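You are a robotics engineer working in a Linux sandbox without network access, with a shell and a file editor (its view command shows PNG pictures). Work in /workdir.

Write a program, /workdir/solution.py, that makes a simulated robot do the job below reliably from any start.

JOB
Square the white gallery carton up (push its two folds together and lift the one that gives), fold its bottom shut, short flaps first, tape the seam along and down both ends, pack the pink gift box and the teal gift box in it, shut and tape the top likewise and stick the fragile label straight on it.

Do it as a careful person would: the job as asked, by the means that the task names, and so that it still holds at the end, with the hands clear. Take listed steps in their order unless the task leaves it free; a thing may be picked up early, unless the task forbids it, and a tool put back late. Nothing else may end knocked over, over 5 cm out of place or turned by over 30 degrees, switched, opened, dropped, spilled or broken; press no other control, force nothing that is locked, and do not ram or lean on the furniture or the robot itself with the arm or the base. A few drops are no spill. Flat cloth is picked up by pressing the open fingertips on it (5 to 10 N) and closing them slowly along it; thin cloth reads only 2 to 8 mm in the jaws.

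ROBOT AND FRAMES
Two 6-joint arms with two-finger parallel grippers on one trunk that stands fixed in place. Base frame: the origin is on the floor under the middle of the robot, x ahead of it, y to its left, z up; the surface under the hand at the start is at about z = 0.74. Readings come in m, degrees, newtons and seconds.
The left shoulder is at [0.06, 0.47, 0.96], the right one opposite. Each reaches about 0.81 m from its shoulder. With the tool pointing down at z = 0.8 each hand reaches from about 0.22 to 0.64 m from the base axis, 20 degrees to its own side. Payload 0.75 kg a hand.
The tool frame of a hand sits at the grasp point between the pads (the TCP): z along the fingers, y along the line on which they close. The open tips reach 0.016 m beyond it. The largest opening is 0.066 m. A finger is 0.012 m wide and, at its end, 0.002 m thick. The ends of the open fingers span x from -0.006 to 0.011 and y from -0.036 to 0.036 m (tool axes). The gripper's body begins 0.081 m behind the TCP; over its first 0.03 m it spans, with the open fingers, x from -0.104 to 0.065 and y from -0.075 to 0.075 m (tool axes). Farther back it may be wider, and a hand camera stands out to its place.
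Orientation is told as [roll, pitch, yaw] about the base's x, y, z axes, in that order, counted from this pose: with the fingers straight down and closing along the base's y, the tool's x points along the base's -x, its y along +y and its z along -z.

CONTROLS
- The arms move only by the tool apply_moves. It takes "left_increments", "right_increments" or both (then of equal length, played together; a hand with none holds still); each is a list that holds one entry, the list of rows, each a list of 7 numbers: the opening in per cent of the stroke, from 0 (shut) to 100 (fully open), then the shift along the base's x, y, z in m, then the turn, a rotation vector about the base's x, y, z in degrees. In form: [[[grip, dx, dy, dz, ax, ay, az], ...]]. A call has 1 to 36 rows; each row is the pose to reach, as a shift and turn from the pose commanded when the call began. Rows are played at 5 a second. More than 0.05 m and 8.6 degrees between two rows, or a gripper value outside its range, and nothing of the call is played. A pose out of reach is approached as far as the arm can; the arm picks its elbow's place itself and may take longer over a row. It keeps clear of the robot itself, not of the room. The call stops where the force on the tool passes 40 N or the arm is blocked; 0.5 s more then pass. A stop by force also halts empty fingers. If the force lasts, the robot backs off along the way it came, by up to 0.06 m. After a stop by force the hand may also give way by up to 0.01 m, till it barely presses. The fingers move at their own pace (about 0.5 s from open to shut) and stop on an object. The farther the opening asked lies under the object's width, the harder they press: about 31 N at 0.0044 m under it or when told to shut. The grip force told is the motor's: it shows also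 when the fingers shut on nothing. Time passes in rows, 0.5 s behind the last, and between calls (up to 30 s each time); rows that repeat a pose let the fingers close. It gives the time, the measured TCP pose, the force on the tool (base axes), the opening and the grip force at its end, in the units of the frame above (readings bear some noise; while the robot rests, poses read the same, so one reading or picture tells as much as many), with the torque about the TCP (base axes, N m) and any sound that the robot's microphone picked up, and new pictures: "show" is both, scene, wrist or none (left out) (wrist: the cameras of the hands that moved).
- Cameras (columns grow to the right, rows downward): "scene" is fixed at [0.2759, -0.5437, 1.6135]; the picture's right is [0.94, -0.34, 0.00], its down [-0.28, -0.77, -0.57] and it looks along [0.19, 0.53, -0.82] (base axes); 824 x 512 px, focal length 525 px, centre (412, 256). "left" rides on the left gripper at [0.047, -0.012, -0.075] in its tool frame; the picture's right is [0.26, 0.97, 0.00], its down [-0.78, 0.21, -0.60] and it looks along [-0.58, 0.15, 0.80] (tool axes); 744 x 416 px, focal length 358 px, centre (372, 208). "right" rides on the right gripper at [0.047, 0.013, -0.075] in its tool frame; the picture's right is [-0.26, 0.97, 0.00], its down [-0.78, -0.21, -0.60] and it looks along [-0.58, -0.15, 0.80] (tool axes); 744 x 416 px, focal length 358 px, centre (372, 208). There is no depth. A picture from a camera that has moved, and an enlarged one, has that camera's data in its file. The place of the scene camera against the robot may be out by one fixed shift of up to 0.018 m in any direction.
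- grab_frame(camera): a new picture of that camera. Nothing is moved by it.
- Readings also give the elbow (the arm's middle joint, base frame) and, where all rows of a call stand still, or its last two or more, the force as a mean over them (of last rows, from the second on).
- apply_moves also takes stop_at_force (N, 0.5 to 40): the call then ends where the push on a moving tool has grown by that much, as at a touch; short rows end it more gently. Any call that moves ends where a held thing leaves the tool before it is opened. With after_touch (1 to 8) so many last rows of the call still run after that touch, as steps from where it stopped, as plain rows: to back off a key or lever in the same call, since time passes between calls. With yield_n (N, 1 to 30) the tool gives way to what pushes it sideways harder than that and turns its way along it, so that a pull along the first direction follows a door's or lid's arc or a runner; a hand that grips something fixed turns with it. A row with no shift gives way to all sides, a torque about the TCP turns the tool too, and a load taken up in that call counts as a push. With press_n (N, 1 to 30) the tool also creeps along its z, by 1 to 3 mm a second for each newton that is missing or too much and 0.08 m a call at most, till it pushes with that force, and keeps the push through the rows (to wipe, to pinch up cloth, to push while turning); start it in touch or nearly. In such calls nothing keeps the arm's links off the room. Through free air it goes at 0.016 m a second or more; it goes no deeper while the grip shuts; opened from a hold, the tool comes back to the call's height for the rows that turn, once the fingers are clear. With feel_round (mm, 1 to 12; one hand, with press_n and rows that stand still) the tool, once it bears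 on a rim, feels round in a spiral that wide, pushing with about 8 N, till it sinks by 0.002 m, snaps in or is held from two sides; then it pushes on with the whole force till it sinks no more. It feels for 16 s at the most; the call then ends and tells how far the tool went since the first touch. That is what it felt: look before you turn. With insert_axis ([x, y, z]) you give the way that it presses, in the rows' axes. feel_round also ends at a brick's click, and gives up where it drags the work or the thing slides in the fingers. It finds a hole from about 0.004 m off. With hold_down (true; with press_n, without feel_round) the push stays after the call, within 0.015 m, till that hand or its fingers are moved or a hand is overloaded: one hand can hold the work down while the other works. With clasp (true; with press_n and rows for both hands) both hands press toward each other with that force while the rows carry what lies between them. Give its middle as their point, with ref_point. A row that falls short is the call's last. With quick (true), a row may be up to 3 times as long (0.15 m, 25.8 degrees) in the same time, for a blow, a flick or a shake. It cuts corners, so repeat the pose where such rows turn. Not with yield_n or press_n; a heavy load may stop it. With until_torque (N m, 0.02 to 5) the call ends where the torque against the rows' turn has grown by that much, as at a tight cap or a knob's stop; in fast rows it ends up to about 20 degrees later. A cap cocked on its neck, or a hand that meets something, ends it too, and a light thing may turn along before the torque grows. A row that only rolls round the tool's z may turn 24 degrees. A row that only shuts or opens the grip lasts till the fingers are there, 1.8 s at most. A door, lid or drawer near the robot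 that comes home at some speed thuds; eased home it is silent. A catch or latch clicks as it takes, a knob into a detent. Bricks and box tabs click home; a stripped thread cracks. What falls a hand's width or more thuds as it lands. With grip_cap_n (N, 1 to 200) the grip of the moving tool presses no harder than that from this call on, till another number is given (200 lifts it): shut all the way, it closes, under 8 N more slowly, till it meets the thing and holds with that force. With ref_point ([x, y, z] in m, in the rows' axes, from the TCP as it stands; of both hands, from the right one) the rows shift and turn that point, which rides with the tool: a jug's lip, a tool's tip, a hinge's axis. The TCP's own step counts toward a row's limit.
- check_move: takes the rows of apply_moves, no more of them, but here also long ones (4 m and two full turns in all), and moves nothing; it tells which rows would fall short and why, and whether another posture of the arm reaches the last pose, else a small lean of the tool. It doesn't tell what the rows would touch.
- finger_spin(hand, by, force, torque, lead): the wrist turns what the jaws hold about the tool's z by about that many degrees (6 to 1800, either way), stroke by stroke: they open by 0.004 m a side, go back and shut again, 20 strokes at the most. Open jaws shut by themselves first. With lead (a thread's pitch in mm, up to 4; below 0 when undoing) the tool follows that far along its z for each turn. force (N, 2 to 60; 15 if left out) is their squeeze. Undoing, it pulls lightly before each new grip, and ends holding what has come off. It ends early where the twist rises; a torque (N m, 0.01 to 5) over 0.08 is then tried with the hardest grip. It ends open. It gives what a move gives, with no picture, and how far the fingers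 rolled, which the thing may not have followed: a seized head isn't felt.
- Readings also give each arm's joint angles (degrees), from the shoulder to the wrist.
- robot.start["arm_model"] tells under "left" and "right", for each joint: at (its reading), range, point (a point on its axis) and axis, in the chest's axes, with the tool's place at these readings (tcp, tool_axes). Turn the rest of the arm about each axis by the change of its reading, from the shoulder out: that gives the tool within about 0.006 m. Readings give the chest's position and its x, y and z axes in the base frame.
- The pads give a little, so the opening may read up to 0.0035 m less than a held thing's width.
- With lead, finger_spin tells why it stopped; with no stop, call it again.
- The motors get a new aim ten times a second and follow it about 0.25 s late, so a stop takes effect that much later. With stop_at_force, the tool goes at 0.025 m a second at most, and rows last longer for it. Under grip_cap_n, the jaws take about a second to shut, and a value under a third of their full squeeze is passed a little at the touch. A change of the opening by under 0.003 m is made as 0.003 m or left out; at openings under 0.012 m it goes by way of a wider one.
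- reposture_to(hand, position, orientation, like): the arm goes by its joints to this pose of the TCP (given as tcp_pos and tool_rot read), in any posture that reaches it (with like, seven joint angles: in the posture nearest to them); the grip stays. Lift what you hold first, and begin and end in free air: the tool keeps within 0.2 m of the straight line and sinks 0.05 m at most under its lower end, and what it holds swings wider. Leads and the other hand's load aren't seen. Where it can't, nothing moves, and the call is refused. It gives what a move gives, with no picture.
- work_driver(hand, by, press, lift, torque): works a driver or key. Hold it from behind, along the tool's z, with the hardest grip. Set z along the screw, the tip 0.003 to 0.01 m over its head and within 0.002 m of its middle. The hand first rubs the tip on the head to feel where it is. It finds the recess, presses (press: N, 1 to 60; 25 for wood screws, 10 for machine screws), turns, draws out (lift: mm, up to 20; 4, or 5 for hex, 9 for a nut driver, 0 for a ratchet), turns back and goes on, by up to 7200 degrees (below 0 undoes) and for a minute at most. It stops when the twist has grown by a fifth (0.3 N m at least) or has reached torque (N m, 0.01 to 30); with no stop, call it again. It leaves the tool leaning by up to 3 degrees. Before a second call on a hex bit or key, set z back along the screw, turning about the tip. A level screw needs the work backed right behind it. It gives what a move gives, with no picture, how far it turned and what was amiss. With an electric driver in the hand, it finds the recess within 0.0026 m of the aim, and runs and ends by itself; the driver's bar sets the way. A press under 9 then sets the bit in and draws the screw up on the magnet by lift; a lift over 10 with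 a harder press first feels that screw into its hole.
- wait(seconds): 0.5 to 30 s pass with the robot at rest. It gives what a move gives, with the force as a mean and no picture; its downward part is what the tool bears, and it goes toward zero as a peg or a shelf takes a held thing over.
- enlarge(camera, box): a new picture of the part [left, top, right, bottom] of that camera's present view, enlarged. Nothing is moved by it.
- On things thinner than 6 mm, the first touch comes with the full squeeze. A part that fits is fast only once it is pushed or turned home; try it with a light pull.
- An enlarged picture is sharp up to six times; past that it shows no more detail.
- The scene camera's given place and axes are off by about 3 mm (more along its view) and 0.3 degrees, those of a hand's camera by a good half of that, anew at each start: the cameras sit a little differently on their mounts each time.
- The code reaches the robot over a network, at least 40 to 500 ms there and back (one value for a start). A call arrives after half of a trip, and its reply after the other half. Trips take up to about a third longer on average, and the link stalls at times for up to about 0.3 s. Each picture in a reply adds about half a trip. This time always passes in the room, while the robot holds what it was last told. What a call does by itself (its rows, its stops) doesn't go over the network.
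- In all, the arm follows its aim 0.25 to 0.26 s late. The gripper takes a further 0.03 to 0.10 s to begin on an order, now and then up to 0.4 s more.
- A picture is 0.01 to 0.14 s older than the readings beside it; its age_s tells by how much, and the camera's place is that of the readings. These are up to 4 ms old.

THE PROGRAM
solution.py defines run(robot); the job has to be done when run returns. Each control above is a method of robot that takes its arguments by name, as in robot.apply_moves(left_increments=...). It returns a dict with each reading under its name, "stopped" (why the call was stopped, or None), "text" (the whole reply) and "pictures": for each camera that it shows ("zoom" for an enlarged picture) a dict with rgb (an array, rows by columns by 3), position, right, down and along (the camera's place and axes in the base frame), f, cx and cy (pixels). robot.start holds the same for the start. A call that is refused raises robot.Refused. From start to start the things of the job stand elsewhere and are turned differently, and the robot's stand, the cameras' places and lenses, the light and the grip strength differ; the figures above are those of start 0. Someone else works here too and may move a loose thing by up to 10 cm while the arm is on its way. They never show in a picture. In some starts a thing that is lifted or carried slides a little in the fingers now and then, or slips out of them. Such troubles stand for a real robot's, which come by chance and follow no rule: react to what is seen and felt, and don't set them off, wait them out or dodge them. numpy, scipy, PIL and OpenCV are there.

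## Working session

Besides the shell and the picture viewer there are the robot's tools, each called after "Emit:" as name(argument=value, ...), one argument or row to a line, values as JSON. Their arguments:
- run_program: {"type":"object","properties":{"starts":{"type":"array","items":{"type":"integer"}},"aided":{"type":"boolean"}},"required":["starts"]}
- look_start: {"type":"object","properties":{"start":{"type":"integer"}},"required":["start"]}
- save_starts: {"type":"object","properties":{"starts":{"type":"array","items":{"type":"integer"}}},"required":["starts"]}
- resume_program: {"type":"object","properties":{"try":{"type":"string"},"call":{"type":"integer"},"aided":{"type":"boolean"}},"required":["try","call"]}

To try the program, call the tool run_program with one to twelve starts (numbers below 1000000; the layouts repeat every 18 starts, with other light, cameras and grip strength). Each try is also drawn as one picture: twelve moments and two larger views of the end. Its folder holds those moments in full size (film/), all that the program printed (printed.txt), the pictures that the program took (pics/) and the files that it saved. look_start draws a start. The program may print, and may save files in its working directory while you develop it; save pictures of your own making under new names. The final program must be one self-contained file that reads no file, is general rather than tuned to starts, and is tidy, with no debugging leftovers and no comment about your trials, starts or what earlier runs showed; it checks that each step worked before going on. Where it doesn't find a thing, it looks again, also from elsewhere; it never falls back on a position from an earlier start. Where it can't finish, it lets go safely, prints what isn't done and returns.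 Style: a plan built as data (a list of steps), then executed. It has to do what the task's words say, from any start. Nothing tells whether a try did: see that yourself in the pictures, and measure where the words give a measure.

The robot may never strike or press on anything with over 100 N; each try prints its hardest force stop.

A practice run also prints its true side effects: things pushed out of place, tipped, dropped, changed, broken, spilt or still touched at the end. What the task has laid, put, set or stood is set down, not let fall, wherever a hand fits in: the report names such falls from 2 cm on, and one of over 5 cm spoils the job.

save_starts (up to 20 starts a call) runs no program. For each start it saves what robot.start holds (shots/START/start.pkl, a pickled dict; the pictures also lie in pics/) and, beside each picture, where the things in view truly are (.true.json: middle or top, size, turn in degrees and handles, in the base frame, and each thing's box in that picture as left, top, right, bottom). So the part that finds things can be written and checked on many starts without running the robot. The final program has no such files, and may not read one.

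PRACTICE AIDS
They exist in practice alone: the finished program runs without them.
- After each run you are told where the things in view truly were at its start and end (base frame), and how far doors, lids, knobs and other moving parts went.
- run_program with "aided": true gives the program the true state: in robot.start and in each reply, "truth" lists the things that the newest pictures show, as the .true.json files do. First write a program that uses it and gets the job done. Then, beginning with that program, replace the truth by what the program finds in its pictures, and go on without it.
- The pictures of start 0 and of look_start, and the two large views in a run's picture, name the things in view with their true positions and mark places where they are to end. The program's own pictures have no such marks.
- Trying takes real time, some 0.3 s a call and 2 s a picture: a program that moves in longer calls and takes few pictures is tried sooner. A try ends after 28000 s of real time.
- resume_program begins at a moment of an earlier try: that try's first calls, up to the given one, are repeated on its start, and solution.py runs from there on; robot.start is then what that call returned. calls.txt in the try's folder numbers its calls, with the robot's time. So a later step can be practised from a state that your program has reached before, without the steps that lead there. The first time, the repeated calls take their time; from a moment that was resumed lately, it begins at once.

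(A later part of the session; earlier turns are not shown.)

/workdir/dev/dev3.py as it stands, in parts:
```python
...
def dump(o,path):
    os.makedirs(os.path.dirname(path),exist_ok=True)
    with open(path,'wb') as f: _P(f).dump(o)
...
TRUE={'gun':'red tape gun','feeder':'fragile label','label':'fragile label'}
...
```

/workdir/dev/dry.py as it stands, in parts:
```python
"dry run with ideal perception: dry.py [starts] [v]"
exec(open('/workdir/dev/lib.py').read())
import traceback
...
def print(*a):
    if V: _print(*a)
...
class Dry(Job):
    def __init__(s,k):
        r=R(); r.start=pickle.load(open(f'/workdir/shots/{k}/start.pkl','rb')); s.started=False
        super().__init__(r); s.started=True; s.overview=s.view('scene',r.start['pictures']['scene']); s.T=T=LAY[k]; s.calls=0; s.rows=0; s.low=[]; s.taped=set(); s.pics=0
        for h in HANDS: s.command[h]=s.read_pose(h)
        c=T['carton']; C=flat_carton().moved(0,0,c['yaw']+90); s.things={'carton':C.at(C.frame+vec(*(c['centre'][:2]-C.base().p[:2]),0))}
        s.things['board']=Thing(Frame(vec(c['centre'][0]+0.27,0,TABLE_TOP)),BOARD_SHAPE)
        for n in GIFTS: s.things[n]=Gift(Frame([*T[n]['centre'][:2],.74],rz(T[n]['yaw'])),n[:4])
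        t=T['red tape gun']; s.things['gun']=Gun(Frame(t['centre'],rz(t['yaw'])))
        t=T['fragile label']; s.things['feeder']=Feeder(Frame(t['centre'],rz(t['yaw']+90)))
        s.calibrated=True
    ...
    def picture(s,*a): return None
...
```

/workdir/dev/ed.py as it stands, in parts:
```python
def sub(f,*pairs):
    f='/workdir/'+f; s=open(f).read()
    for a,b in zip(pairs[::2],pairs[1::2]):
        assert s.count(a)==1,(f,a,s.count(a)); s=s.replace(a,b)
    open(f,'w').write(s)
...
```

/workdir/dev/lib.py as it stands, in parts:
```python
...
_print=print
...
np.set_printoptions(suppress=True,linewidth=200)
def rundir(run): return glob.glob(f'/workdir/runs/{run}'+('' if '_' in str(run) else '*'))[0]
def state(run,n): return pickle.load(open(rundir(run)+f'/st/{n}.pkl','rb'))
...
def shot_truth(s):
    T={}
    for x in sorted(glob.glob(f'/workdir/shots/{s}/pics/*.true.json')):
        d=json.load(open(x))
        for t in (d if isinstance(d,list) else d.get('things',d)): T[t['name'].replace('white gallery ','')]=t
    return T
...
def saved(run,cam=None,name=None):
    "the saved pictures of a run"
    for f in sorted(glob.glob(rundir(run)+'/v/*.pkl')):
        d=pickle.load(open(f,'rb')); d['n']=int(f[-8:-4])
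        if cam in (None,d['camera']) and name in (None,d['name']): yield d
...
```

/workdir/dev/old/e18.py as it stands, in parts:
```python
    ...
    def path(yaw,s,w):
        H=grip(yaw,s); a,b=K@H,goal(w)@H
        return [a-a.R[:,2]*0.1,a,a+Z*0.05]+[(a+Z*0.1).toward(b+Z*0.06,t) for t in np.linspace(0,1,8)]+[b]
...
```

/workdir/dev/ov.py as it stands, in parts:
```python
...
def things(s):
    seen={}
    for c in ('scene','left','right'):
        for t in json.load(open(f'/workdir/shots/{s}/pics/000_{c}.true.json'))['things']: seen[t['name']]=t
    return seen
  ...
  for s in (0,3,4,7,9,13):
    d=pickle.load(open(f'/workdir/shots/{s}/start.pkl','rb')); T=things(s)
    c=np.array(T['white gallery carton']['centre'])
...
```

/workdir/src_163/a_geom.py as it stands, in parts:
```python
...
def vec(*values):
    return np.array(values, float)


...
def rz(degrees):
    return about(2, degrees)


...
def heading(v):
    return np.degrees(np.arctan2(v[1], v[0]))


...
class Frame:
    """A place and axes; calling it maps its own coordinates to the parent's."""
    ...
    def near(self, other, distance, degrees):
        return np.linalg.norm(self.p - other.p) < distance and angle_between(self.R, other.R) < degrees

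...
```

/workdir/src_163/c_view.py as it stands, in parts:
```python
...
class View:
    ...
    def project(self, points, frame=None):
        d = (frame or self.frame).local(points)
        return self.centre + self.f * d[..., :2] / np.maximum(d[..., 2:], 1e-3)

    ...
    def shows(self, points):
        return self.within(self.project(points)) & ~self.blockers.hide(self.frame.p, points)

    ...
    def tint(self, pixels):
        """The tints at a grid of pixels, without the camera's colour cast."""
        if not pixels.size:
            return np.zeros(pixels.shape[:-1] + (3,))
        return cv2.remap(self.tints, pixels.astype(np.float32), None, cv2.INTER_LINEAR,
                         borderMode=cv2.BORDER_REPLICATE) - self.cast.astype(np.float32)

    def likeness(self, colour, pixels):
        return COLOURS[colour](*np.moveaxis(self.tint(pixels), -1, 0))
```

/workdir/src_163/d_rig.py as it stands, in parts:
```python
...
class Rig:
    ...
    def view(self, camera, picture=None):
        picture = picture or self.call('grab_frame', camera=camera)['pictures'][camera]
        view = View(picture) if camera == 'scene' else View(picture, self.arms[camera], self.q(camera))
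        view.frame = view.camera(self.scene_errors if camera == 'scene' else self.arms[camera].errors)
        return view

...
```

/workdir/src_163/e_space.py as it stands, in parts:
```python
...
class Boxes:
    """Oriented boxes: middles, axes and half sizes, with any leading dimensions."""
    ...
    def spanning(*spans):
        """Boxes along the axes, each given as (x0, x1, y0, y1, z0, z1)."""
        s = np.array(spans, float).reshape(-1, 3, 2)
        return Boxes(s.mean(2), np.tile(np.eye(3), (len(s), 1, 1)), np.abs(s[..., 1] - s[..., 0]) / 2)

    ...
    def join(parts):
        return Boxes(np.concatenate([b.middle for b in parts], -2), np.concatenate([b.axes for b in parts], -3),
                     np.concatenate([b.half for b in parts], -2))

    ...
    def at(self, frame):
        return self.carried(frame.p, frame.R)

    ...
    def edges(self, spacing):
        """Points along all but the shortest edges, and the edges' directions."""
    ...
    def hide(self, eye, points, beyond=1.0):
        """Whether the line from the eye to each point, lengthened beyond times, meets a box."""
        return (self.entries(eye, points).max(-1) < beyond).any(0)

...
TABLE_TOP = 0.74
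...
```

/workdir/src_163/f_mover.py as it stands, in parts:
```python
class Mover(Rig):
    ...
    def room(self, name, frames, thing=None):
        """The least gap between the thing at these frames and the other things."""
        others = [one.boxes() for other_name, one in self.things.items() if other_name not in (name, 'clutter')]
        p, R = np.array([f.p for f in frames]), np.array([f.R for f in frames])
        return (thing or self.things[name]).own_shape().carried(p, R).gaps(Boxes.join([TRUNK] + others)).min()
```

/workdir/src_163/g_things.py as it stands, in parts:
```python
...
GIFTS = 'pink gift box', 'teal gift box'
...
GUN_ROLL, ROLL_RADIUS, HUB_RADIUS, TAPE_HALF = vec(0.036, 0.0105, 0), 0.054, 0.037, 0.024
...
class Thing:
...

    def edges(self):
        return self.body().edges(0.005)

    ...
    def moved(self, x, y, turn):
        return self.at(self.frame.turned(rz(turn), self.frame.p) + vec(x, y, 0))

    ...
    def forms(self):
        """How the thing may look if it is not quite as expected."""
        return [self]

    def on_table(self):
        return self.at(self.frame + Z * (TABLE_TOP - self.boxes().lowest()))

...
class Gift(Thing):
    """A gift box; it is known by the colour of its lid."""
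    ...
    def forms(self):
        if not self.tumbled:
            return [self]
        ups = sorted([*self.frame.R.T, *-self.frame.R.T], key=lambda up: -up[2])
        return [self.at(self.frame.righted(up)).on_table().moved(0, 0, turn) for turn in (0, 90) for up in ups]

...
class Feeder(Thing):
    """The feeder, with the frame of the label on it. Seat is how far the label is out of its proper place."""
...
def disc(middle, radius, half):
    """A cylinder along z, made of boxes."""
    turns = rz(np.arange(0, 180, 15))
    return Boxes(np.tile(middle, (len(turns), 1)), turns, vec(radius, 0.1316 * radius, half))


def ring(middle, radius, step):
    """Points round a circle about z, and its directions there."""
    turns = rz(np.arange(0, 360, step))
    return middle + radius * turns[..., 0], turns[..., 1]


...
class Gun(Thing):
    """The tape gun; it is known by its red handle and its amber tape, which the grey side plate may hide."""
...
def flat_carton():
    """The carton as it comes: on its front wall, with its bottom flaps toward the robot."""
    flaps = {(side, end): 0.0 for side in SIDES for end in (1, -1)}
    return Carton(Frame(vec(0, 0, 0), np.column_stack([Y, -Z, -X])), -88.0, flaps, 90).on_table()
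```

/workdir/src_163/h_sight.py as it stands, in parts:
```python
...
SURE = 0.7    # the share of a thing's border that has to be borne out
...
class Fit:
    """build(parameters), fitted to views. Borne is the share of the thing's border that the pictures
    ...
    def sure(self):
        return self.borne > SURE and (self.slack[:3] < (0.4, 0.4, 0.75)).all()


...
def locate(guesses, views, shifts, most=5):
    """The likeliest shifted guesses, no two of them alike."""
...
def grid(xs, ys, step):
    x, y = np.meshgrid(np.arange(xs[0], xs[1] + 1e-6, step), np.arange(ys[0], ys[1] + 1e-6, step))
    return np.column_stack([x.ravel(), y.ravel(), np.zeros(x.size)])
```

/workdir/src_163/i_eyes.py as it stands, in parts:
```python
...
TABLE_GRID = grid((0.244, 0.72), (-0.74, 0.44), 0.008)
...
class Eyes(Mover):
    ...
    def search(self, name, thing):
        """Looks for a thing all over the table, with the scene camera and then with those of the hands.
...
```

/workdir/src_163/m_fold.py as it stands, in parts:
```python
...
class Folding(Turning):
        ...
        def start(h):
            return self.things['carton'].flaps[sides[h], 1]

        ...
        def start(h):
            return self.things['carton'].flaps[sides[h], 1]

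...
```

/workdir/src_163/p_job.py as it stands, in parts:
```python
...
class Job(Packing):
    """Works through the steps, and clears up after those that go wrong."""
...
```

View /workdir/pics/m.png

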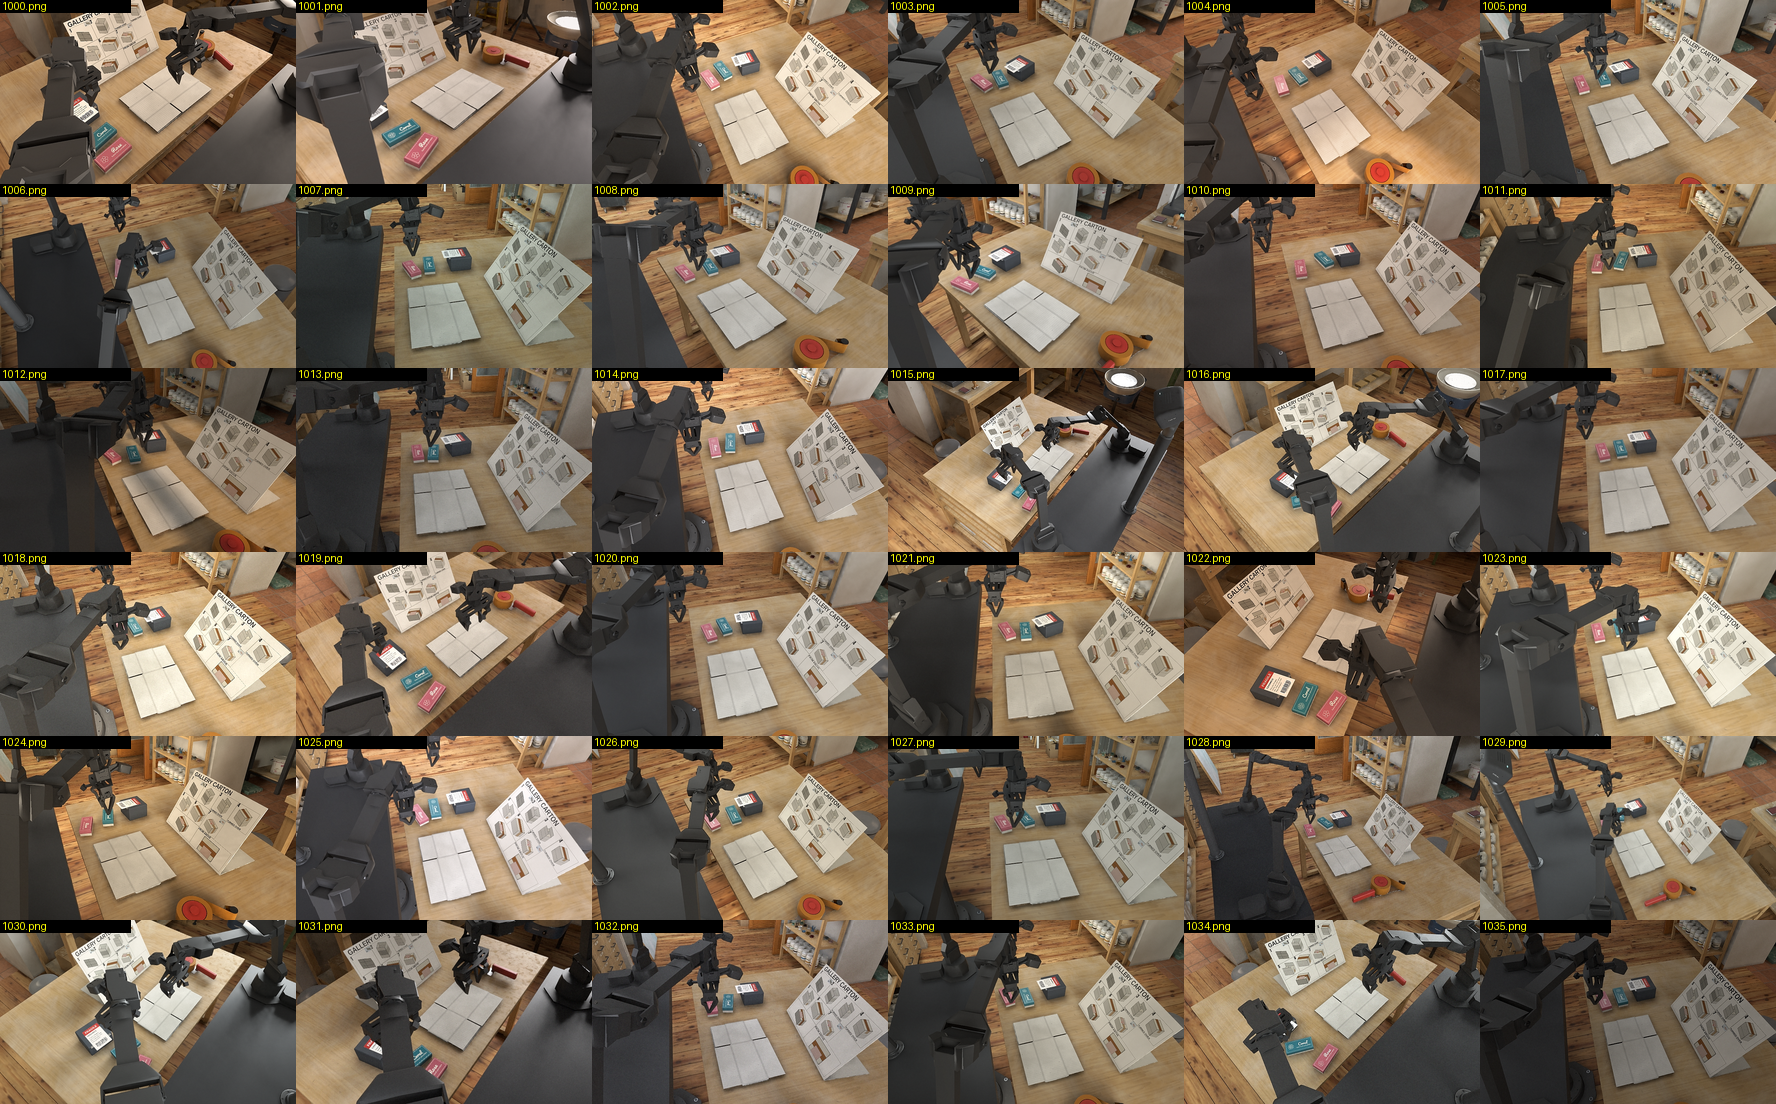

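```bash
cd /workdir; cat > dev/evalf.py <<'E'
"true and false gun fits"
exec(open('/workdir/dev/lib.py').read())
part=int(sys.argv[1])
class R:
    Refused=Exception
def measures(f,v):
    o=[o for o in f.outlines if o.view is v][0]; b=o.side!=0
    step=o.normals*(o.side*np.maximum(2,0.004*o.scale))[:,None]
    inner,outer=(v.likeness('glowing',(o.pixels+s*step)[None])[0][b] for s in(-1,1))
    P=Boxes.spanning((-0.145,-0.03,-0.022,-0.012,-0.008,0.006)).at(f.thing.frame).edges(0.01)[0]
    m=v.shows(P)&~Boxes.join([disc(GUN_ROLL,ROLL_RADIUS,TAPE_HALF)]).at(f.thing.frame).hide(v.frame.p,P)
    t=v.tint(v.project(P[m])[None])[0] if m.sum()>4 else np.full((1,3),np.nan)
    return dict(borne=f.borne,sure=f.sure(),inner=inner.mean(),outer=outer.mean(),seen=m.mean(),tint=np.median(t,0),red=v.likeness('red',v.project(P[m])[None]).mean() if m.sum()>4 else np.nan)
gun=Gun(Frame(Z*0)).on_table()
guesses=[gun.moved(0,0,t) for t in range(-180,180,10)]
out=[]
def true_of(t): return Gun(Frame(vec(*t['centre']),rz(t['yaw'])))
def treat(tag,v,T,search):
    if T is not None:
        f=Fit(T.varied,T.spread,[v])
        if f.borne>0 and f.thing.frame.near(T.frame,0.02,8): out.append(dict(tag=tag,true=True,**measures(f,v)))
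    if search:
        for g in locate(guesses,[v],TABLE_GRID,6):
            f=Fit(g.varied,g.spread,[v])
            if f.borne>0.55 and (T is None or not f.thing.frame.near(T.frame,0.03,15)): out.append(dict(tag=tag,true=False,off=None if T is None else np.linalg.norm(f.thing.frame.p-T.frame.p),p=f.thing.frame.p,yaw=heading(f.thing.frame.R[:,0]),**measures(f,v)))
if part==0:
    for s in sorted(map(int,os.listdir('/workdir/shots'))):
        R.start=pickle.load(open(f'/workdir/shots/{s}/start.pkl','rb')); g=Job(R)
        g.overview=v=g.view('scene',R.start['pictures']['scene']); g.call=lambda *a,**k:{'pictures':R.start['pictures']}
        v=g.picture('scene','gun')
        table = grid((0.3, 0.7), (-0.45, 0.35), 0.02) + Z * TABLE_TOP
        T=shot_truth(s); c=T.get('carton')
        if c:
            P=vec(*c['centre'])+grid((-.08,.08),(-.2,.08),0.01); P=P[v.shows(P)]
            if len(P)>20: v.cast=np.median(v.tint(v.project(P)[None])[0],0)*vec(0,1,1)
        t=T.get('red tape gun')
        treat(('shot',s),v,true_of(t) if t else None,True)
else:
    last={}
    for r in sorted(os.listdir('/workdir/runs'))[::-1]:
        if int(r[:3])<110 or not os.path.exists(f'/workdir/runs/{r}/v'): continue
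        s=r.split('start')[1]
        if last.get(s,0)>=2: continue
        k=0
        for f in sorted(glob.glob(f'/workdir/runs/{r}/v/*.pkl')):
            try: d=pickle.load(open(f,'rb'))
            except Exception: break
            t=d['truth'].get('red tape gun')
            if d['name']!='gun' or not t or t['centre'][2]>0.772 or t.get('tilt',0)>3: continue
            treat((r,int(f[-8:-4]),d['camera']),d['view'],true_of(t),k<3); k+=1
        last[s]=last.get(s,0)+(k>0)
pickle.dump(out,open(f'/tmp/evalf{part}.pkl','wb'))
E
export OMP_NUM_THREADS=1; (time timeout 570 python3 dev/evalf.py 0) 2>&1 | tail -5 & (time timeout 570 python3 dev/evalf.py 1) 2>&1 | tail -5; wait
```

```text
real	9m30.017s
user	8m44.081s
sys	0m4.173s

real	9m30.037s
user	8m56.363s
sys	0m2.481s
```

```bash
cd /workdir; export OMP_NUM_THREADS=1; sed -i 's|^def treat(tag,v,T,search):|def treat(tag,v,T,search):\n    pickle.dump(out,open(f"/tmp/evalf{part}.pkl","wb")); _print(tag,flush=True)|' dev/evalf.py; nohup python3 dev/evalf.py 0 > /tmp/e0.txt 2>&1 &
cd /workdir; OMP_NUM_THREADS=1 nohup python3 dev/evalf.py 1 > /tmp/e1.txt 2>&1 &
sleep 500; wc -l /tmp/e0.txt /tmp/e1.txt; tail -n2 /tmp/e0.txt /tmp/e1.txt
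```

```text
  78 /tmp/e0.txt
 189 /tmp/e1.txt
 267 total
==> /tmp/e0.txt <==
('shot', 1044)
('shot', 1045)

==> /tmp/e1.txt <==
('116_start34', 652, 'right')
('116_start32', 56, 'scene')
```

```bash
cd /workdir; sleep 200; cat > /tmp/b.py <<'E'
import pickle,numpy as np
np.set_printoptions(suppress=True,linewidth=200,precision=2)
O=pickle.load(open('/tmp/evalf0.pkl','rb'))+pickle.load(open('/tmp/evalf1.pkl','rb'))
T=[o for o in O if o['true']]; F=[o for o in O if not o['true']]
print(len(T),len(F),sum(o['sure'] for o in T),sum(o['sure'] for o in F))
def line(o): return f"{o['tag']} b{o['borne']:.2f} {'S' if o['sure'] else '-'} in{o['inner']:.2f} out{o['outer']:.2f} seen{o['seen']:.1f} tint{o['tint']} red{o['red']:.2f} "+(f"off{o['off'] or -1:.2f} {o['p'][:2]} {o['yaw']:.0f}" if not o['true'] else '')
print('true, sure: contrast pct',np.percentile([o['inner']-o['outer'] for o in T if o['sure']],[0,1,5,25,50]),'outer',np.percentile([o['outer'] for o in T if o['sure']],[50,75,95,99,100]))
print('red',np.nanpercentile([o['red'] for o in T if o['sure']],[0,1,5,25,50]))
for o in sorted([o for o in T if o['sure']],key=lambda o:o['inner']-o['outer'])[:10]: print('T',line(o))
for o in sorted([o for o in T if o['sure'] and o['red']==o['red']],key=lambda o:o['red'])[:8]: print('Tr',line(o))
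for o in sorted([o for o in F if o['sure']],key=lambda o:-(o['inner']-o['outer']))[:45]: print('F',line(o))
E
python3 /tmp/b.py; tail -n1 /tmp/e0.txt /tmp/e1.txt
```

```text
237 532 219 246
true, sure: contrast pct [0.47 0.55 0.67 0.86 0.89] outer [0.05 0.08 0.14 0.16 0.22]
red [0.83 0.84 0.91 1.   1.  ]
T ('162_start147', 59, 'scene') b0.78 S in0.69 out0.22 seen1.0 tint[-1.41  1.16 -0.4 ] red0.98 
T ('162_start147', 232, 'scene') b0.77 S in0.74 out0.20 seen1.0 tint[-1.46  1.2  -0.41] red1.00 
T ('116_start26', 64, 'scene') b0.71 S in0.56 out0.02 seen1.0 tint[-1.22  1.15 -0.41] red1.00 
T ('shot', 59) b0.74 S in0.61 out0.05 seen1.0 tint[-1.42  1.21 -0.37] red0.90 
T ('142_start123', 790, 'scene') b0.86 S in0.75 out0.14 seen1.0 tint[-1.32  1.29 -0.4 ] red0.94 
T ('144_start128', 574, 'right') b0.72 S in0.71 out0.07 seen0.4 tint[-1.19  1.02 -0.37] red1.00 
T ('116_start24', 530, 'scene') b0.75 S in0.72 out0.05 seen0.8 tint[-1.39  1.29 -0.39] red0.98 
T ('131_start112', 66, 'scene') b1.00 S in0.83 out0.16 seen1.0 tint[-1.43  1.18 -0.38] red0.98 
T ('144_start132', 60, 'scene') b0.75 S in0.69 out0.01 seen1.0 tint[-1.15  1.22 -0.43] red1.00 
T ('116_start24', 534, 'scene') b0.72 S in0.72 out0.05 seen0.9 tint[-1.33  1.28 -0.41] red1.00 
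Tr ('127_start111', 228, 'right') b0.96 S in0.95 out0.06 seen1.0 tint[-0.65  1.13 -0.48] red0.83 
Tr ('132_start111', 224, 'right') b0.96 S in0.95 out0.06 seen1.0 tint[-0.66  1.14 -0.48] red0.83 
Tr ('127_start111', 373, 'right') b0.96 S in0.96 out0.07 seen1.0 tint[-0.65  1.14 -0.48] red0.84 
Tr ('162_start147', 233, 'right') b0.92 S in0.92 out0.05 seen1.0 tint[-0.65  1.07 -0.47] red0.89 
Tr ('116_start24', 229, 'right') b0.92 S in0.90 out0.05 seen1.0 tint[-0.58  1.1  -0.47] red0.89 
Tr ('shot', 59) b0.74 S in0.61 out0.05 seen1.0 tint[-1.42  1.21 -0.37] red0.90 
Tr ('140_start123', 225, 'scene') b0.95 S in0.86 out0.15 seen1.0 tint[-1.33  1.22 -0.39] red0.90 
Tr ('116_start34', 230, 'right') b0.90 S in0.91 out0.04 seen1.0 tint[-0.52  1.05 -0.46] red0.91 
F ('shot', 1) b1.00 S in1.00 out0.00 seen0.0 tint[nan nan nan] rednan off-1.00 [ 0.55 -0.6 ] -8
F ('shot', 1049) b1.00 S in1.00 out0.00 seen0.0 tint[nan nan nan] rednan off-1.00 [ 0.47 -0.51] -2
F ('shot', 1049) b1.00 S in1.00 out0.00 seen0.0 tint[nan nan nan] rednan off-1.00 [ 0.47 -0.51] -1
F ('shot', 1060) b1.00 S in1.00 out0.00 seen0.0 tint[nan nan nan] rednan off-1.00 [ 0.45 -0.45] 4
F ('shot', 1048) b1.00 S in0.99 out0.00 seen0.0 tint[nan nan nan] rednan off-1.00 [ 0.47 -0.46] -11
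F ('shot', 1048) b1.00 S in0.99 out0.00 seen0.0 tint[nan nan nan] rednan off-1.00 [ 0.47 -0.46] -10
F ('shot', 1012) b1.00 S in1.00 out0.03 seen0.0 tint[nan nan nan] rednan off-1.00 [ 0.46 -0.47] -9
F ('shot', 1012) b1.00 S in1.00 out0.03 seen0.0 tint[nan nan nan] rednan off-1.00 [ 0.46 -0.47] -9
F ('shot', 1071) b1.00 S in1.00 out0.04 seen0.0 tint[nan nan nan] rednan off-1.00 [ 0.52 -0.54] 9
F ('shot', 1071) b1.00 S in1.00 out0.04 seen0.0 tint[nan nan nan] rednan off-1.00 [ 0.52 -0.54] 9
F ('shot', 1048) b1.00 S in0.99 out0.03 seen0.0 tint[nan nan nan] rednan off-1.00 [ 0.47 -0.46] -7
F ('shot', 1054) b0.96 S in1.00 out0.04 seen0.0 tint[nan nan nan] rednan off-1.00 [ 0.37 -0.55] 44
F ('shot', 1008) b1.00 S in1.00 out0.04 seen0.0 tint[nan nan nan] rednan off-1.00 [ 0.51 -0.52] 9
F ('shot', 1008) b1.00 S in1.00 out0.04 seen0.0 tint[nan nan nan] rednan off-1.00 [ 0.51 -0.52] 9
F ('shot', 1008) b1.00 S in1.00 out0.05 seen0.0 tint[nan nan nan] rednan off-1.00 [ 0.51 -0.52] 9
F ('shot', 1054) b0.98 S in1.00 out0.05 seen0.0 tint[nan nan nan] rednan off-1.00 [ 0.37 -0.55] 44
F ('shot', 1045) b1.00 S in0.99 out0.05 seen1.0 tint[-0.63  0.96 -0.42] red1.00 off-1.00 [ 0.54 -0.59] -6
F ('shot', 1045) b1.00 S in0.99 out0.05 seen1.0 tint[-0.63  0.96 -0.42] red1.00 off-1.00 [ 0.54 -0.59] -6
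F ('shot', 1012) b1.00 S in1.00 out0.06 seen0.0 tint[nan nan nan] rednan off-1.00 [ 0.46 -0.47] -10
F ('shot', 1002) b1.00 S in0.99 out0.05 seen0.0 tint[nan nan nan] rednan off-1.00 [ 0.51 -0.52] -4
F ('shot', 1002) b1.00 S in0.99 out0.05 seen0.0 tint[nan nan nan] rednan off-1.00 [ 0.51 -0.53] -4
F ('shot', 1026) b1.00 S in1.00 out0.06 seen0.0 tint[nan nan nan] rednan off-1.00 [ 0.51 -0.54] 9
F ('shot', 1026) b1.00 S in1.00 out0.06 seen0.0 tint[nan nan nan] rednan off-1.00 [ 0.51 -0.54] 9
F ('shot', 1026) b1.00 S in1.00 out0.06 seen0.0 tint[nan nan nan] rednan off-1.00 [ 0.51 -0.54] 9
F ('shot', 1016) b1.00 S in0.99 out0.06 seen1.0 tint[-1.12  1.17 -0.41] red1.00 off-1.00 [ 0.45 -0.43] -12
F ('shot', 1003) b1.00 S in0.99 out0.06 seen0.0 tint[nan nan nan] rednan off-1.00 [ 0.43 -0.57] -11
F ('shot', 1054) b0.99 S in1.00 out0.07 seen0.2 tint[-0.68  0.79 -0.38] red1.00 off-1.00 [ 0.52 -0.49] -17
F ('shot', 1003) b1.00 S in0.99 out0.06 seen0.0 tint[nan nan nan] rednan off-1.00 [ 0.43 -0.56] -11
F ('shot', 1003) b1.00 S in0.99 out0.06 seen0.0 tint[nan nan nan] rednan off-1.00 [ 0.43 -0.57] -11
F ('shot', 1066) b1.00 S in1.00 out0.07 seen1.0 tint[-1.22  1.24 -0.43] red1.00 off-1.00 [ 0.46 -0.49] -8
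F ('shot', 1054) b1.00 S in1.00 out0.07 seen0.2 tint[-0.68  0.79 -0.38] red1.00 off-1.00 [ 0.52 -0.48] -17
F ('shot', 1037) b1.00 S in1.00 out0.07 seen0.0 tint[nan nan nan] rednan off-1.00 [ 0.46 -0.5 ] 0
F ('shot', 78) b0.99 S in1.00 out0.07 seen0.0 tint[nan nan nan] rednan off-1.00 [ 0.51 -0.45] 10
F ('shot', 78) b0.99 S in1.00 out0.07 seen0.0 tint[nan nan nan] rednan off-1.00 [ 0.51 -0.45] 10
F ('shot', 1037) b1.00 S in1.00 out0.08 seen0.0 tint[nan nan nan] rednan off-1.00 [ 0.46 -0.5 ] 0
F ('shot', 1037) b1.00 S in1.00 out0.08 seen0.0 tint[nan nan nan] rednan off-1.00 [ 0.46 -0.5 ] 0
F ('shot', 1053) b1.00 S in1.00 out0.07 seen0.0 tint[nan nan nan] rednan off-1.00 [ 0.51 -0.54] 9
F ('shot', 1053) b1.00 S in1.00 out0.07 seen0.0 tint[nan nan nan] rednan off-1.00 [ 0.51 -0.54] 9
F ('shot', 1068) b1.00 S in1.00 out0.08 seen0.0 tint[nan nan nan] rednan off-1.00 [ 0.5  -0.46] 10
F ('shot', 1068) b1.00 S in1.00 out0.08 seen0.0 tint[nan nan nan] rednan off-1.00 [ 0.5  -0.46] 10
F ('shot', 1037) b1.00 S in1.00 out0.08 seen0.0 tint[nan nan nan] rednan off-1.00 [ 0.46 -0.5 ] 1
F ('shot', 1044) b1.00 S in1.00 out0.08 seen0.0 tint[nan nan nan] rednan off-1.00 [ 0.51 -0.52] 8
F ('shot', 1044) b1.00 S in1.00 out0.08 seen0.0 tint[nan nan nan] rednan off-1.00 [ 0.51 -0.52] 8
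F ('shot', 1044) b1.00 S in1.00 out0.08 seen0.0 tint[nan nan nan] rednan off-1.00 [ 0.51 -0.52] 8
F ('shot', 1009) b1.00 S in1.00 out0.08 seen0.2 tint[-0.9   1.16 -0.49] red1.00 off-1.00 [ 0.55 -0.6 ] -5
==> /tmp/e0.txt <==
('shot', 1071)

==> /tmp/e1.txt <==
('112_start22', 235, 'right')
```

```bash
cd /workdir; pgrep -af evalf; cat > /tmp/b.py <<'E'
import pickle,numpy as np,glob,json
np.set_printoptions(suppress=True,linewidth=200,precision=2)
O=pickle.load(open('/tmp/evalf0.pkl','rb'))+pickle.load(open('/tmp/evalf1.pkl','rb'))
G={}
for f in glob.glob('/workdir/shots/*/pics/*.true.json'):
    d=json.load(open(f))
    for t in d['things']:
        if t['name']=='red tape gun': G.setdefault(int(f.split('/')[3])%18,[]).append([*t['centre'][:2],t['yaw']])
print({k:np.array(v).mean(0).round(2).tolist() for k,v in sorted(G.items())})
print('spread',max(np.ptp(np.array(v),axis=0)[:2].max() for v in G.values()))
for o in O:
    if not o['true'] and o['off'] is None:
        L=G.get(o['tag'][1]%18)
        if L is None: o['true']=None if (0.4<o['p'][0]<0.58 and -0.62<o['p'][1]<-0.4 and abs(o['yaw'])<20) else False; continue
        m=np.array(L).mean(0); o['off']=np.linalg.norm(o['p'][:2]-m[:2])
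        if o['off']<0.05 and abs(o['yaw']-m[2])<25: o['true']=None
T=[o for o in O if o['true'] is not False]; F=[o for o in O if o['true'] is False]
print(len(T),len(F),sum(o['sure'] for o in T),sum(o['sure'] for o in F))
def line(o): return f"{o['tag']} b{o['borne']:.2f} in{o['inner']:.2f} out{o['outer']:.2f} seen{o['seen']:.1f} g{o['tint'][2]:.2f} red{o['red']:.2f} "+(f"off{o['off'] or -1:.2f} {o['p'][:2]} {o['yaw']:.0f}" if 'p' in o else '')
for o in sorted([o for o in T if o['sure']],key=lambda o:o['inner']-o['outer'])[:5]: print('T',line(o))
S=[o for o in F if o['sure']]
far=[o for o in S if (o['off'] or 1)>0.12]
print(len(far),'far; near',len(S)-len(far))
for o in sorted(far,key=lambda o:-(o['inner']-o['outer']))[:16]: print('F',line(o))
print('far red',np.sort([o['red'] for o in far])[::-1][:30])
for o in sorted([o for o in S if (o['off'] or 1)<=0.12],key=lambda o:-o['borne'])[:14]: print('N',line(o))
E
python3 /tmp/b.py
```

```text
{5: [0.46, -0.5, -2.0], 14: [0.52, -0.52, 8.0]}
spread 0.0
364 444 328 163
T ('shot', 1067) b0.78 in0.81 out0.38 seen0.9 g-0.14 red0.43 off0.01 [ 0.47 -0.5 ] -2
T ('162_start147', 59, 'scene') b0.78 in0.69 out0.22 seen1.0 g-0.40 red0.98 
T ('shot', 1024) b0.95 in1.00 out0.52 seen0.0 gnan rednan off-1.00 [ 0.48 -0.44] 3
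T ('shot', 5) b0.72 in0.53 out0.03 seen0.1 gnan rednan off0.01 [ 0.47 -0.51] -2
T ('162_start147', 232, 'scene') b0.77 in0.74 out0.20 seen1.0 g-0.41 red1.00 
143 far; near 20
F ('shot', 1054) b0.96 in1.00 out0.04 seen0.0 gnan rednan off-1.00 [ 0.37 -0.55] 44
F ('shot', 1054) b0.98 in1.00 out0.05 seen0.0 gnan rednan off-1.00 [ 0.37 -0.55] 44
F ('112_start18', 64, 'scene') b1.00 in1.00 out0.09 seen0.0 gnan rednan off0.19 [ 0.37 -0.66] 70
F ('116_start20', 231, 'right') b0.89 in0.89 out0.00 seen1.0 g-0.48 red1.00 off0.18 [ 0.38 -0.58] -179
F ('shot', 16) b0.89 in0.89 out0.00 seen0.0 gnan rednan off-1.00 [ 0.43 -0.38] -113
F ('shot', 1030) b0.88 in0.88 out0.00 seen0.0 gnan rednan off-1.00 [ 0.46 -0.4 ] -122
F ('shot', 1015) b0.94 in0.98 out0.10 seen0.0 gnan rednan off-1.00 [ 0.39 -0.59] 84
F ('shot', 1015) b0.89 in0.89 out0.02 seen0.0 gnan rednan off-1.00 [ 0.38 -0.59] 81
F ('shot', 1030) b0.87 in0.87 out0.00 seen0.0 gnan rednan off-1.00 [ 0.42 -0.4 ] -126
F ('shot', 1030) b0.87 in0.87 out0.00 seen0.0 gnan rednan off-1.00 [ 0.43 -0.4 ] -127
F ('shot', 7) b1.00 in0.95 out0.09 seen1.0 g-0.37 red1.00 off-1.00 [ 0.46 -0.44] 21
F ('112_start18', 233, 'scene') b0.96 in0.98 out0.12 seen0.0 gnan rednan off0.17 [ 0.38 -0.66] 70
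F ('shot', 1000) b0.87 in0.87 out0.01 seen0.0 gnan rednan off-1.00 [ 0.52 -0.44] -135
F ('shot', 16) b0.86 in0.86 out0.00 seen0.0 gnan rednan off-1.00 [ 0.42 -0.37] -112
F ('shot', 1000) b0.88 in0.87 out0.02 seen0.0 gnan rednan off-1.00 [ 0.53 -0.44] -131
F ('shot', 16) b0.85 in0.85 out0.00 seen0.0 gnan rednan off-1.00 [ 0.42 -0.37] -111
far red [nan nan nan nan nan nan nan nan nan nan nan nan nan nan nan nan nan nan nan nan nan nan nan nan nan nan nan nan nan nan]
N ('shot', 1049) b1.00 in1.00 out0.15 seen0.0 gnan rednan off0.07 [ 0.53 -0.53] 105
N ('144_start130', 62, 'scene') b1.00 in1.00 out0.14 seen0.0 gnan rednan off0.05 [ 0.5 -0.5] 86
N ('111_start8', 214, 'scene') b0.89 in0.89 out0.00 seen0.0 gnan rednan off0.09 [ 0.41 -0.33] -129
N ('111_start8', 214, 'scene') b0.87 in0.86 out0.01 seen0.0 gnan rednan off0.09 [ 0.41 -0.33] -130
N ('112_start29', 248, 'scene') b0.81 in0.93 out0.36 seen0.0 gnan rednan off0.07 [ 0.5  -0.47] -131
N ('112_start29', 248, 'scene') b0.81 in0.92 out0.36 seen0.0 gnan rednan off0.07 [ 0.5  -0.47] -131
N ('116_start32', 224, 'scene') b0.76 in0.73 out0.15 seen0.0 gnan rednan off0.11 [ 0.45 -0.44] -113
N ('119_start25', 562, 'right') b0.76 in0.89 out0.37 seen0.2 g0.04 red0.00 off0.06 [ 0.47 -0.48] -114
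N ('162_start141', 247, 'right') b0.74 in0.75 out0.22 seen0.2 g0.03 red0.00 off0.07 [ 0.45 -0.48] -141
N ('164_start150', 270, 'scene') b0.74 in0.62 out0.14 seen0.0 gnan rednan off0.08 [ 0.47 -0.53] -110
N ('162_start147', 232, 'scene') b0.73 in0.78 out0.09 seen0.2 g0.02 red0.00 off0.10 [ 0.4  -0.36] -116
N ('162_start147', 232, 'scene') b0.73 in0.78 out0.09 seen0.2 g0.02 red0.00 off0.10 [ 0.4  -0.36] -115
N ('116_start28', 236, 'right') b0.72 in0.74 out0.23 seen0.3 g0.05 red0.00 off0.08 [ 0.49 -0.43] -136
N ('144_start136', 235, 'right') b0.72 in0.74 out0.22 seen0.3 g0.04 red0.00 off0.08 [ 0.49 -0.42] -135
```

```bash
cd /workdir; pkill -f evalf.py; cat > /tmp/e.py <<'E'
exec(open('/workdir/dev/ed.py').read())
sub('src/g_things.py','''    def on_table(self):
        return self.at(self.frame + Z * (TABLE_TOP''','''    def shows_its_mark(self, view):
        """Whether the view has what tells the thing from others of its colour."""
        return True

    def on_table(self):
        return self.at(self.frame + Z * (TABLE_TOP''')
sub('src/g_things.py','''    def edges(self):
        rings = [ring(''','''    def shows_its_mark(self, view):
        """Wood may be as amber as the tape, but not as red as the handle."""
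        handle = self.frame(grid((-0.14, -0.032), (-0.02, -0.014), 0.006))
        roll = disc(GUN_ROLL, ROLL_RADIUS, TAPE_HALF).at(self.frame)
        shown = handle[view.shows(handle) & ~roll.hide(view.frame.p, handle)]
        return view.likeness('red', view.project(shown)[None]).sum() > 4 + 0.3 * len(shown)

    def edges(self):
        rings = [ring(''')
sub('src/h_sight.py','''        return self.borne > SURE and (self.slack[:3] < (0.4, 0.4, 0.75)).all()''',
'''        return (self.borne > SURE and (self.slack[:3] < (0.4, 0.4, 0.75)).all()
                and any(self.thing.shows_its_mark(o.view) for o in self.outlines))''')
E
python3 /tmp/e.py; awk 'length>120' src/*.py
cat > dev/evals.py <<'E'
"what search() would offer from each start's scene picture"
exec(open('/workdir/dev/lib.py').read())
part=int(sys.argv[1]); names=sys.argv[2].split(',')
class R:
    Refused=Exception
for s in sorted(map(int,os.listdir('/workdir/shots')))[part::2]:
    R.start=pickle.load(open(f'/workdir/shots/{s}/start.pkl','rb')); g=Job(R)
    g.overview=g.view('scene',R.start['pictures']['scene']); g.call=lambda *a,**k:{'pictures':R.start['pictures']}
    T=shot_truth(s); c=T.get('carton'); v=g.picture('scene','gun')
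    if c:
        P=vec(*c['centre'])+grid((-.08,.08),(-.2,.08),0.01); P=P[v.shows(P)]
        if len(P)>20: g.casts['scene']=np.median(v.tint(v.project(P)[None])[0],0)*vec(0,1,1)
        g.things['carton']=flat_carton().moved(c['centre'][0],c['centre'][1]-0.07,0)
    wanted={'gun':Gun(Frame(Z*0)).on_table(),**{n:Gift(Frame(Z*TABLE_TOP),n.split()[0]) for n in GIFTS},'feeder':Feeder(Frame(Z*0)).on_table()}
    for name,thing in wanted.items():
        if name.split()[0] not in names: continue
        v=g.picture('scene',name)
        guesses=[f.moved(0,0,t) for f in thing.forms() for t in range(-thing.period//2,thing.period//2,10)]
        guesses=[x.at(x.frame-x.frame.p*vec(1,1,0)) for x in guesses]
        fits=[Fit(x.varied,x.spread,[v]) for x in locate(guesses,[v],TABLE_GRID)]
        fits=sorted([f for f in fits if f.sure() and g.room(name,[f.thing.frame],f.thing)>-0.015],key=lambda f:-f.merit)
        t=T.get(TRUE.get(name,name))
        _print(json.dumps(dict(s=s,name=name,true=t and [*t['centre'][:2],t.get('yaw')],fits=[[*f.thing.frame.p[:2].round(3),round(heading(f.thing.frame.R[:,0])),round(f.borne,2),round(v.shows(f.thing.edges()[0]).mean(),2)] for f in fits])),flush=True)
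E
for p in 0 1; do OMP_NUM_THREADS=1 nohup python3 dev/evals.py $p gun,pink,teal,feeder > /tmp/s$p.txt 2>&1 & done; sleep 540; wc -l /tmp/s0.txt /tmp/s1.txt; tail -n2 /tmp/s0.txt
```

```text
  168 /tmp/s0.txt
  161 /tmp/s1.txt
  329 total
{"s": 1050, "name": "teal gift box", "true": [0.473, 0.229, -105.0], "fits": [[0.475, 0.218, -105, 1.0, 1.0], [0.475, 0.218, 75, 1.0, 1.0], [0.475, 0.219, 74, 1.0, 1.0]]}
{"s": 1050, "name": "feeder", "true": [0.585, 0.26, -93.0], "fits": [[0.587, 0.249, -3, 1.0, 1.0], [0.587, 0.249, -3, 1.0, 1.0]]}
```

```bash
cd /workdir; sleep 150; pgrep -af evals; cat > /tmp/c.py <<'E'
import json,numpy as np,collections
L=[json.loads(l) for p in (0,1) for l in open(f'/tmp/s{p}.txt') if l.startswith('{')]
K=collections.defaultdict(list)
for o in L:
    if o['true']: K[o['s']%18,o['name']].append(o['true'][:2])
cnt=collections.Counter()
for o in L:
    ref=o['true'][:2] if o['true'] else (np.median(K[o['s']%18,o['name']],0) if K[o['s']%18,o['name']] else None)
    n=o['name']; cnt[n,'all']+=1; cnt[n,'offered']+=bool(o['fits'])
    for i,f in enumerate(o['fits']):
        bad=not(0.41<f[0]<0.58 and -0.62<f[1]<-0.41 and abs(f[2])<22) if ref is None and n=='gun' else ref is not None and np.hypot(*(np.array(f[:2])-ref))>0.04
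        if bad: cnt[n,'false',i==0]+=1; print(o['s'],n,i,f,'true',ref)
print(sorted(cnt.items()))
E
python3 /tmp/c.py | tail -50
```

```text
1007 feeder 3 [0.598, 0.186, 102, 0.72, 1.0] true [0.554, 0.19]
1009 feeder 2 [0.705, 0.114, -179, 0.74, 1.0] true [0.648, 0.107]
1011 teal gift box 2 [0.412, 0.304, -22, 0.82, 0.46] true [0.438, 0.261]
1011 teal gift box 4 [0.413, 0.305, -24, 0.78, 0.46] true [0.438, 0.261]
1013 feeder 2 [0.559, 0.14, 107, 0.86, 1.0] true [0.522, 0.158]
1013 feeder 3 [0.555, 0.134, 100, 0.77, 1.0] true [0.522, 0.158]
1015 pink gift box 3 [0.273, 0.295, 8, 0.97, 0.34] true [0.302, 0.265]
1015 feeder 2 [0.586, 0.226, 92, 1.0, 0.49] true [0.542, 0.253]
1015 feeder 3 [0.581, 0.289, -86, 0.87, 0.7] true [0.542, 0.253]
1015 feeder 4 [0.584, 0.29, -90, 0.83, 0.71] true [0.542, 0.253]
1019 feeder 2 [0.613, 0.219, -176, 1.0, 0.53] true [0.548, 0.209]
1019 feeder 3 [0.585, 0.244, -85, 0.81, 0.54] true [0.548, 0.209]
1021 feeder 2 [0.573, 0.082, 111, 0.91, 1.0] true [0.524, 0.097]
1023 pink gift box 2 [0.273, 0.119, -2, 0.86, 0.36] true [0.311, 0.145]
1025 feeder 3 [0.58, 0.158, 91, 0.71, 1.0] true [0.554, 0.19]
1027 feeder 2 [0.672, 0.065, 99, 0.75, 1.0] true [0.648, 0.107]
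1029 feeder 2 [0.579, 0.246, 94, 0.93, 0.87] true [0.54, 0.263]
1031 pink gift box 0 [0.38, 0.093, 3, 0.94, 0.41] true [0.33, 0.139]
1031 pink gift box 1 [0.38, 0.092, 2, 0.92, 0.42] true [0.33, 0.139]
1031 pink gift box 4 [0.379, 0.11, 22, 0.83, 0.36] true [0.33, 0.139]
1033 feeder 2 [0.582, 0.235, 98, 0.84, 1.0] true [0.542, 0.253]
1035 feeder 2 [0.62, 0.119, 93, 0.83, 1.0] true [0.584, 0.148]
1035 feeder 3 [0.625, 0.129, 98, 0.86, 1.0] true [0.584, 0.148]
1037 feeder 2 [0.59, 0.196, 93, 0.87, 1.0] true [0.548, 0.209]
1039 pink gift box 2 [0.342, 0.16, 19, 0.76, 0.59] true [0.321, 0.111]
1039 pink gift box 3 [0.342, 0.16, 18, 0.74, 0.59] true [0.321, 0.111]
1039 pink gift box 4 [0.343, 0.16, 17, 0.74, 0.59] true [0.321, 0.111]
1039 teal gift box 2 [0.455, 0.065, -1, 0.95, 0.27] true [0.42, 0.093]
1039 teal gift box 3 [0.455, 0.064, -2, 0.89, 0.28] true [0.42, 0.093]
1041 gun 0 [0.448, -0.546, -22, 0.88, 0.32] true None
1041 teal gift box 2 [0.464, 0.129, -3, 0.78, 0.43] true [0.435, 0.158]
1041 teal gift box 3 [0.464, 0.128, -5, 0.76, 0.44] true [0.435, 0.158]
1047 feeder 2 [0.581, 0.254, 98, 0.84, 1.0] true [0.54, 0.263]
1047 feeder 3 [0.575, 0.243, 90, 0.84, 1.0] true [0.54, 0.263]
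1049 pink gift box 1 [0.369, 0.113, 8, 0.76, 0.41] true [0.33, 0.139]
1049 pink gift box 2 [0.369, 0.11, 4, 0.75, 0.42] true [0.33, 0.139]
1049 feeder 2 [0.553, 0.197, -81, 0.96, 0.72] true [0.522, 0.158]
1049 feeder 3 [0.563, 0.135, 98, 0.96, 0.91] true [0.522, 0.158]
1053 feeder 3 [0.624, 0.134, 104, 0.76, 1.0] true [0.584, 0.148]
1055 pink gift box 2 [0.351, 0.147, 28, 0.72, 0.54] true [0.307, 0.181]
1055 feeder 2 [0.583, 0.17, 94, 0.79, 0.65] true [0.548, 0.209]
1057 feeder 3 [0.597, 0.135, -160, 0.99, 0.4] true [0.524, 0.097]
1057 feeder 4 [0.576, 0.096, 103, 0.81, 0.46] true [0.524, 0.097]
1061 feeder 2 [0.408, 0.357, 157, 0.76, 0.2] true [0.554, 0.19]
1065 teal gift box 2 [0.387, 0.257, -22, 0.91, 0.51] true [0.438, 0.261]
1065 teal gift box 3 [0.387, 0.258, -24, 0.91, 0.51] true [0.438, 0.261]
1067 feeder 3 [0.547, 0.221, -80, 0.76, 1.0] true [0.522, 0.158]
1067 feeder 4 [0.546, 0.222, -77, 0.74, 1.0] true [0.522, 0.158]
1071 feeder 2 [0.625, 0.134, 92, 0.91, 1.0] true [0.584, 0.148]
[(('feeder', 'all'), 104), (('feeder', 'false', False), 105), (('feeder', 'false', True), 2), (('feeder', 'offered'), 94), (('gun', 'all'), 104), (('gun', 'false', True), 1), (('gun', 'offered'), 14), (('pink gift box', 'all'), 104), (('pink gift box', 'false', False), 22), (('pink gift box', 'false', True), 6), (('pink gift box', 'offered'), 87), (('teal gift box', 'all'), 104), (('teal gift box', 'false', False), 23), (('teal gift box', 'false', True), 1), (('teal gift box', 'offered'), 97)]
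```

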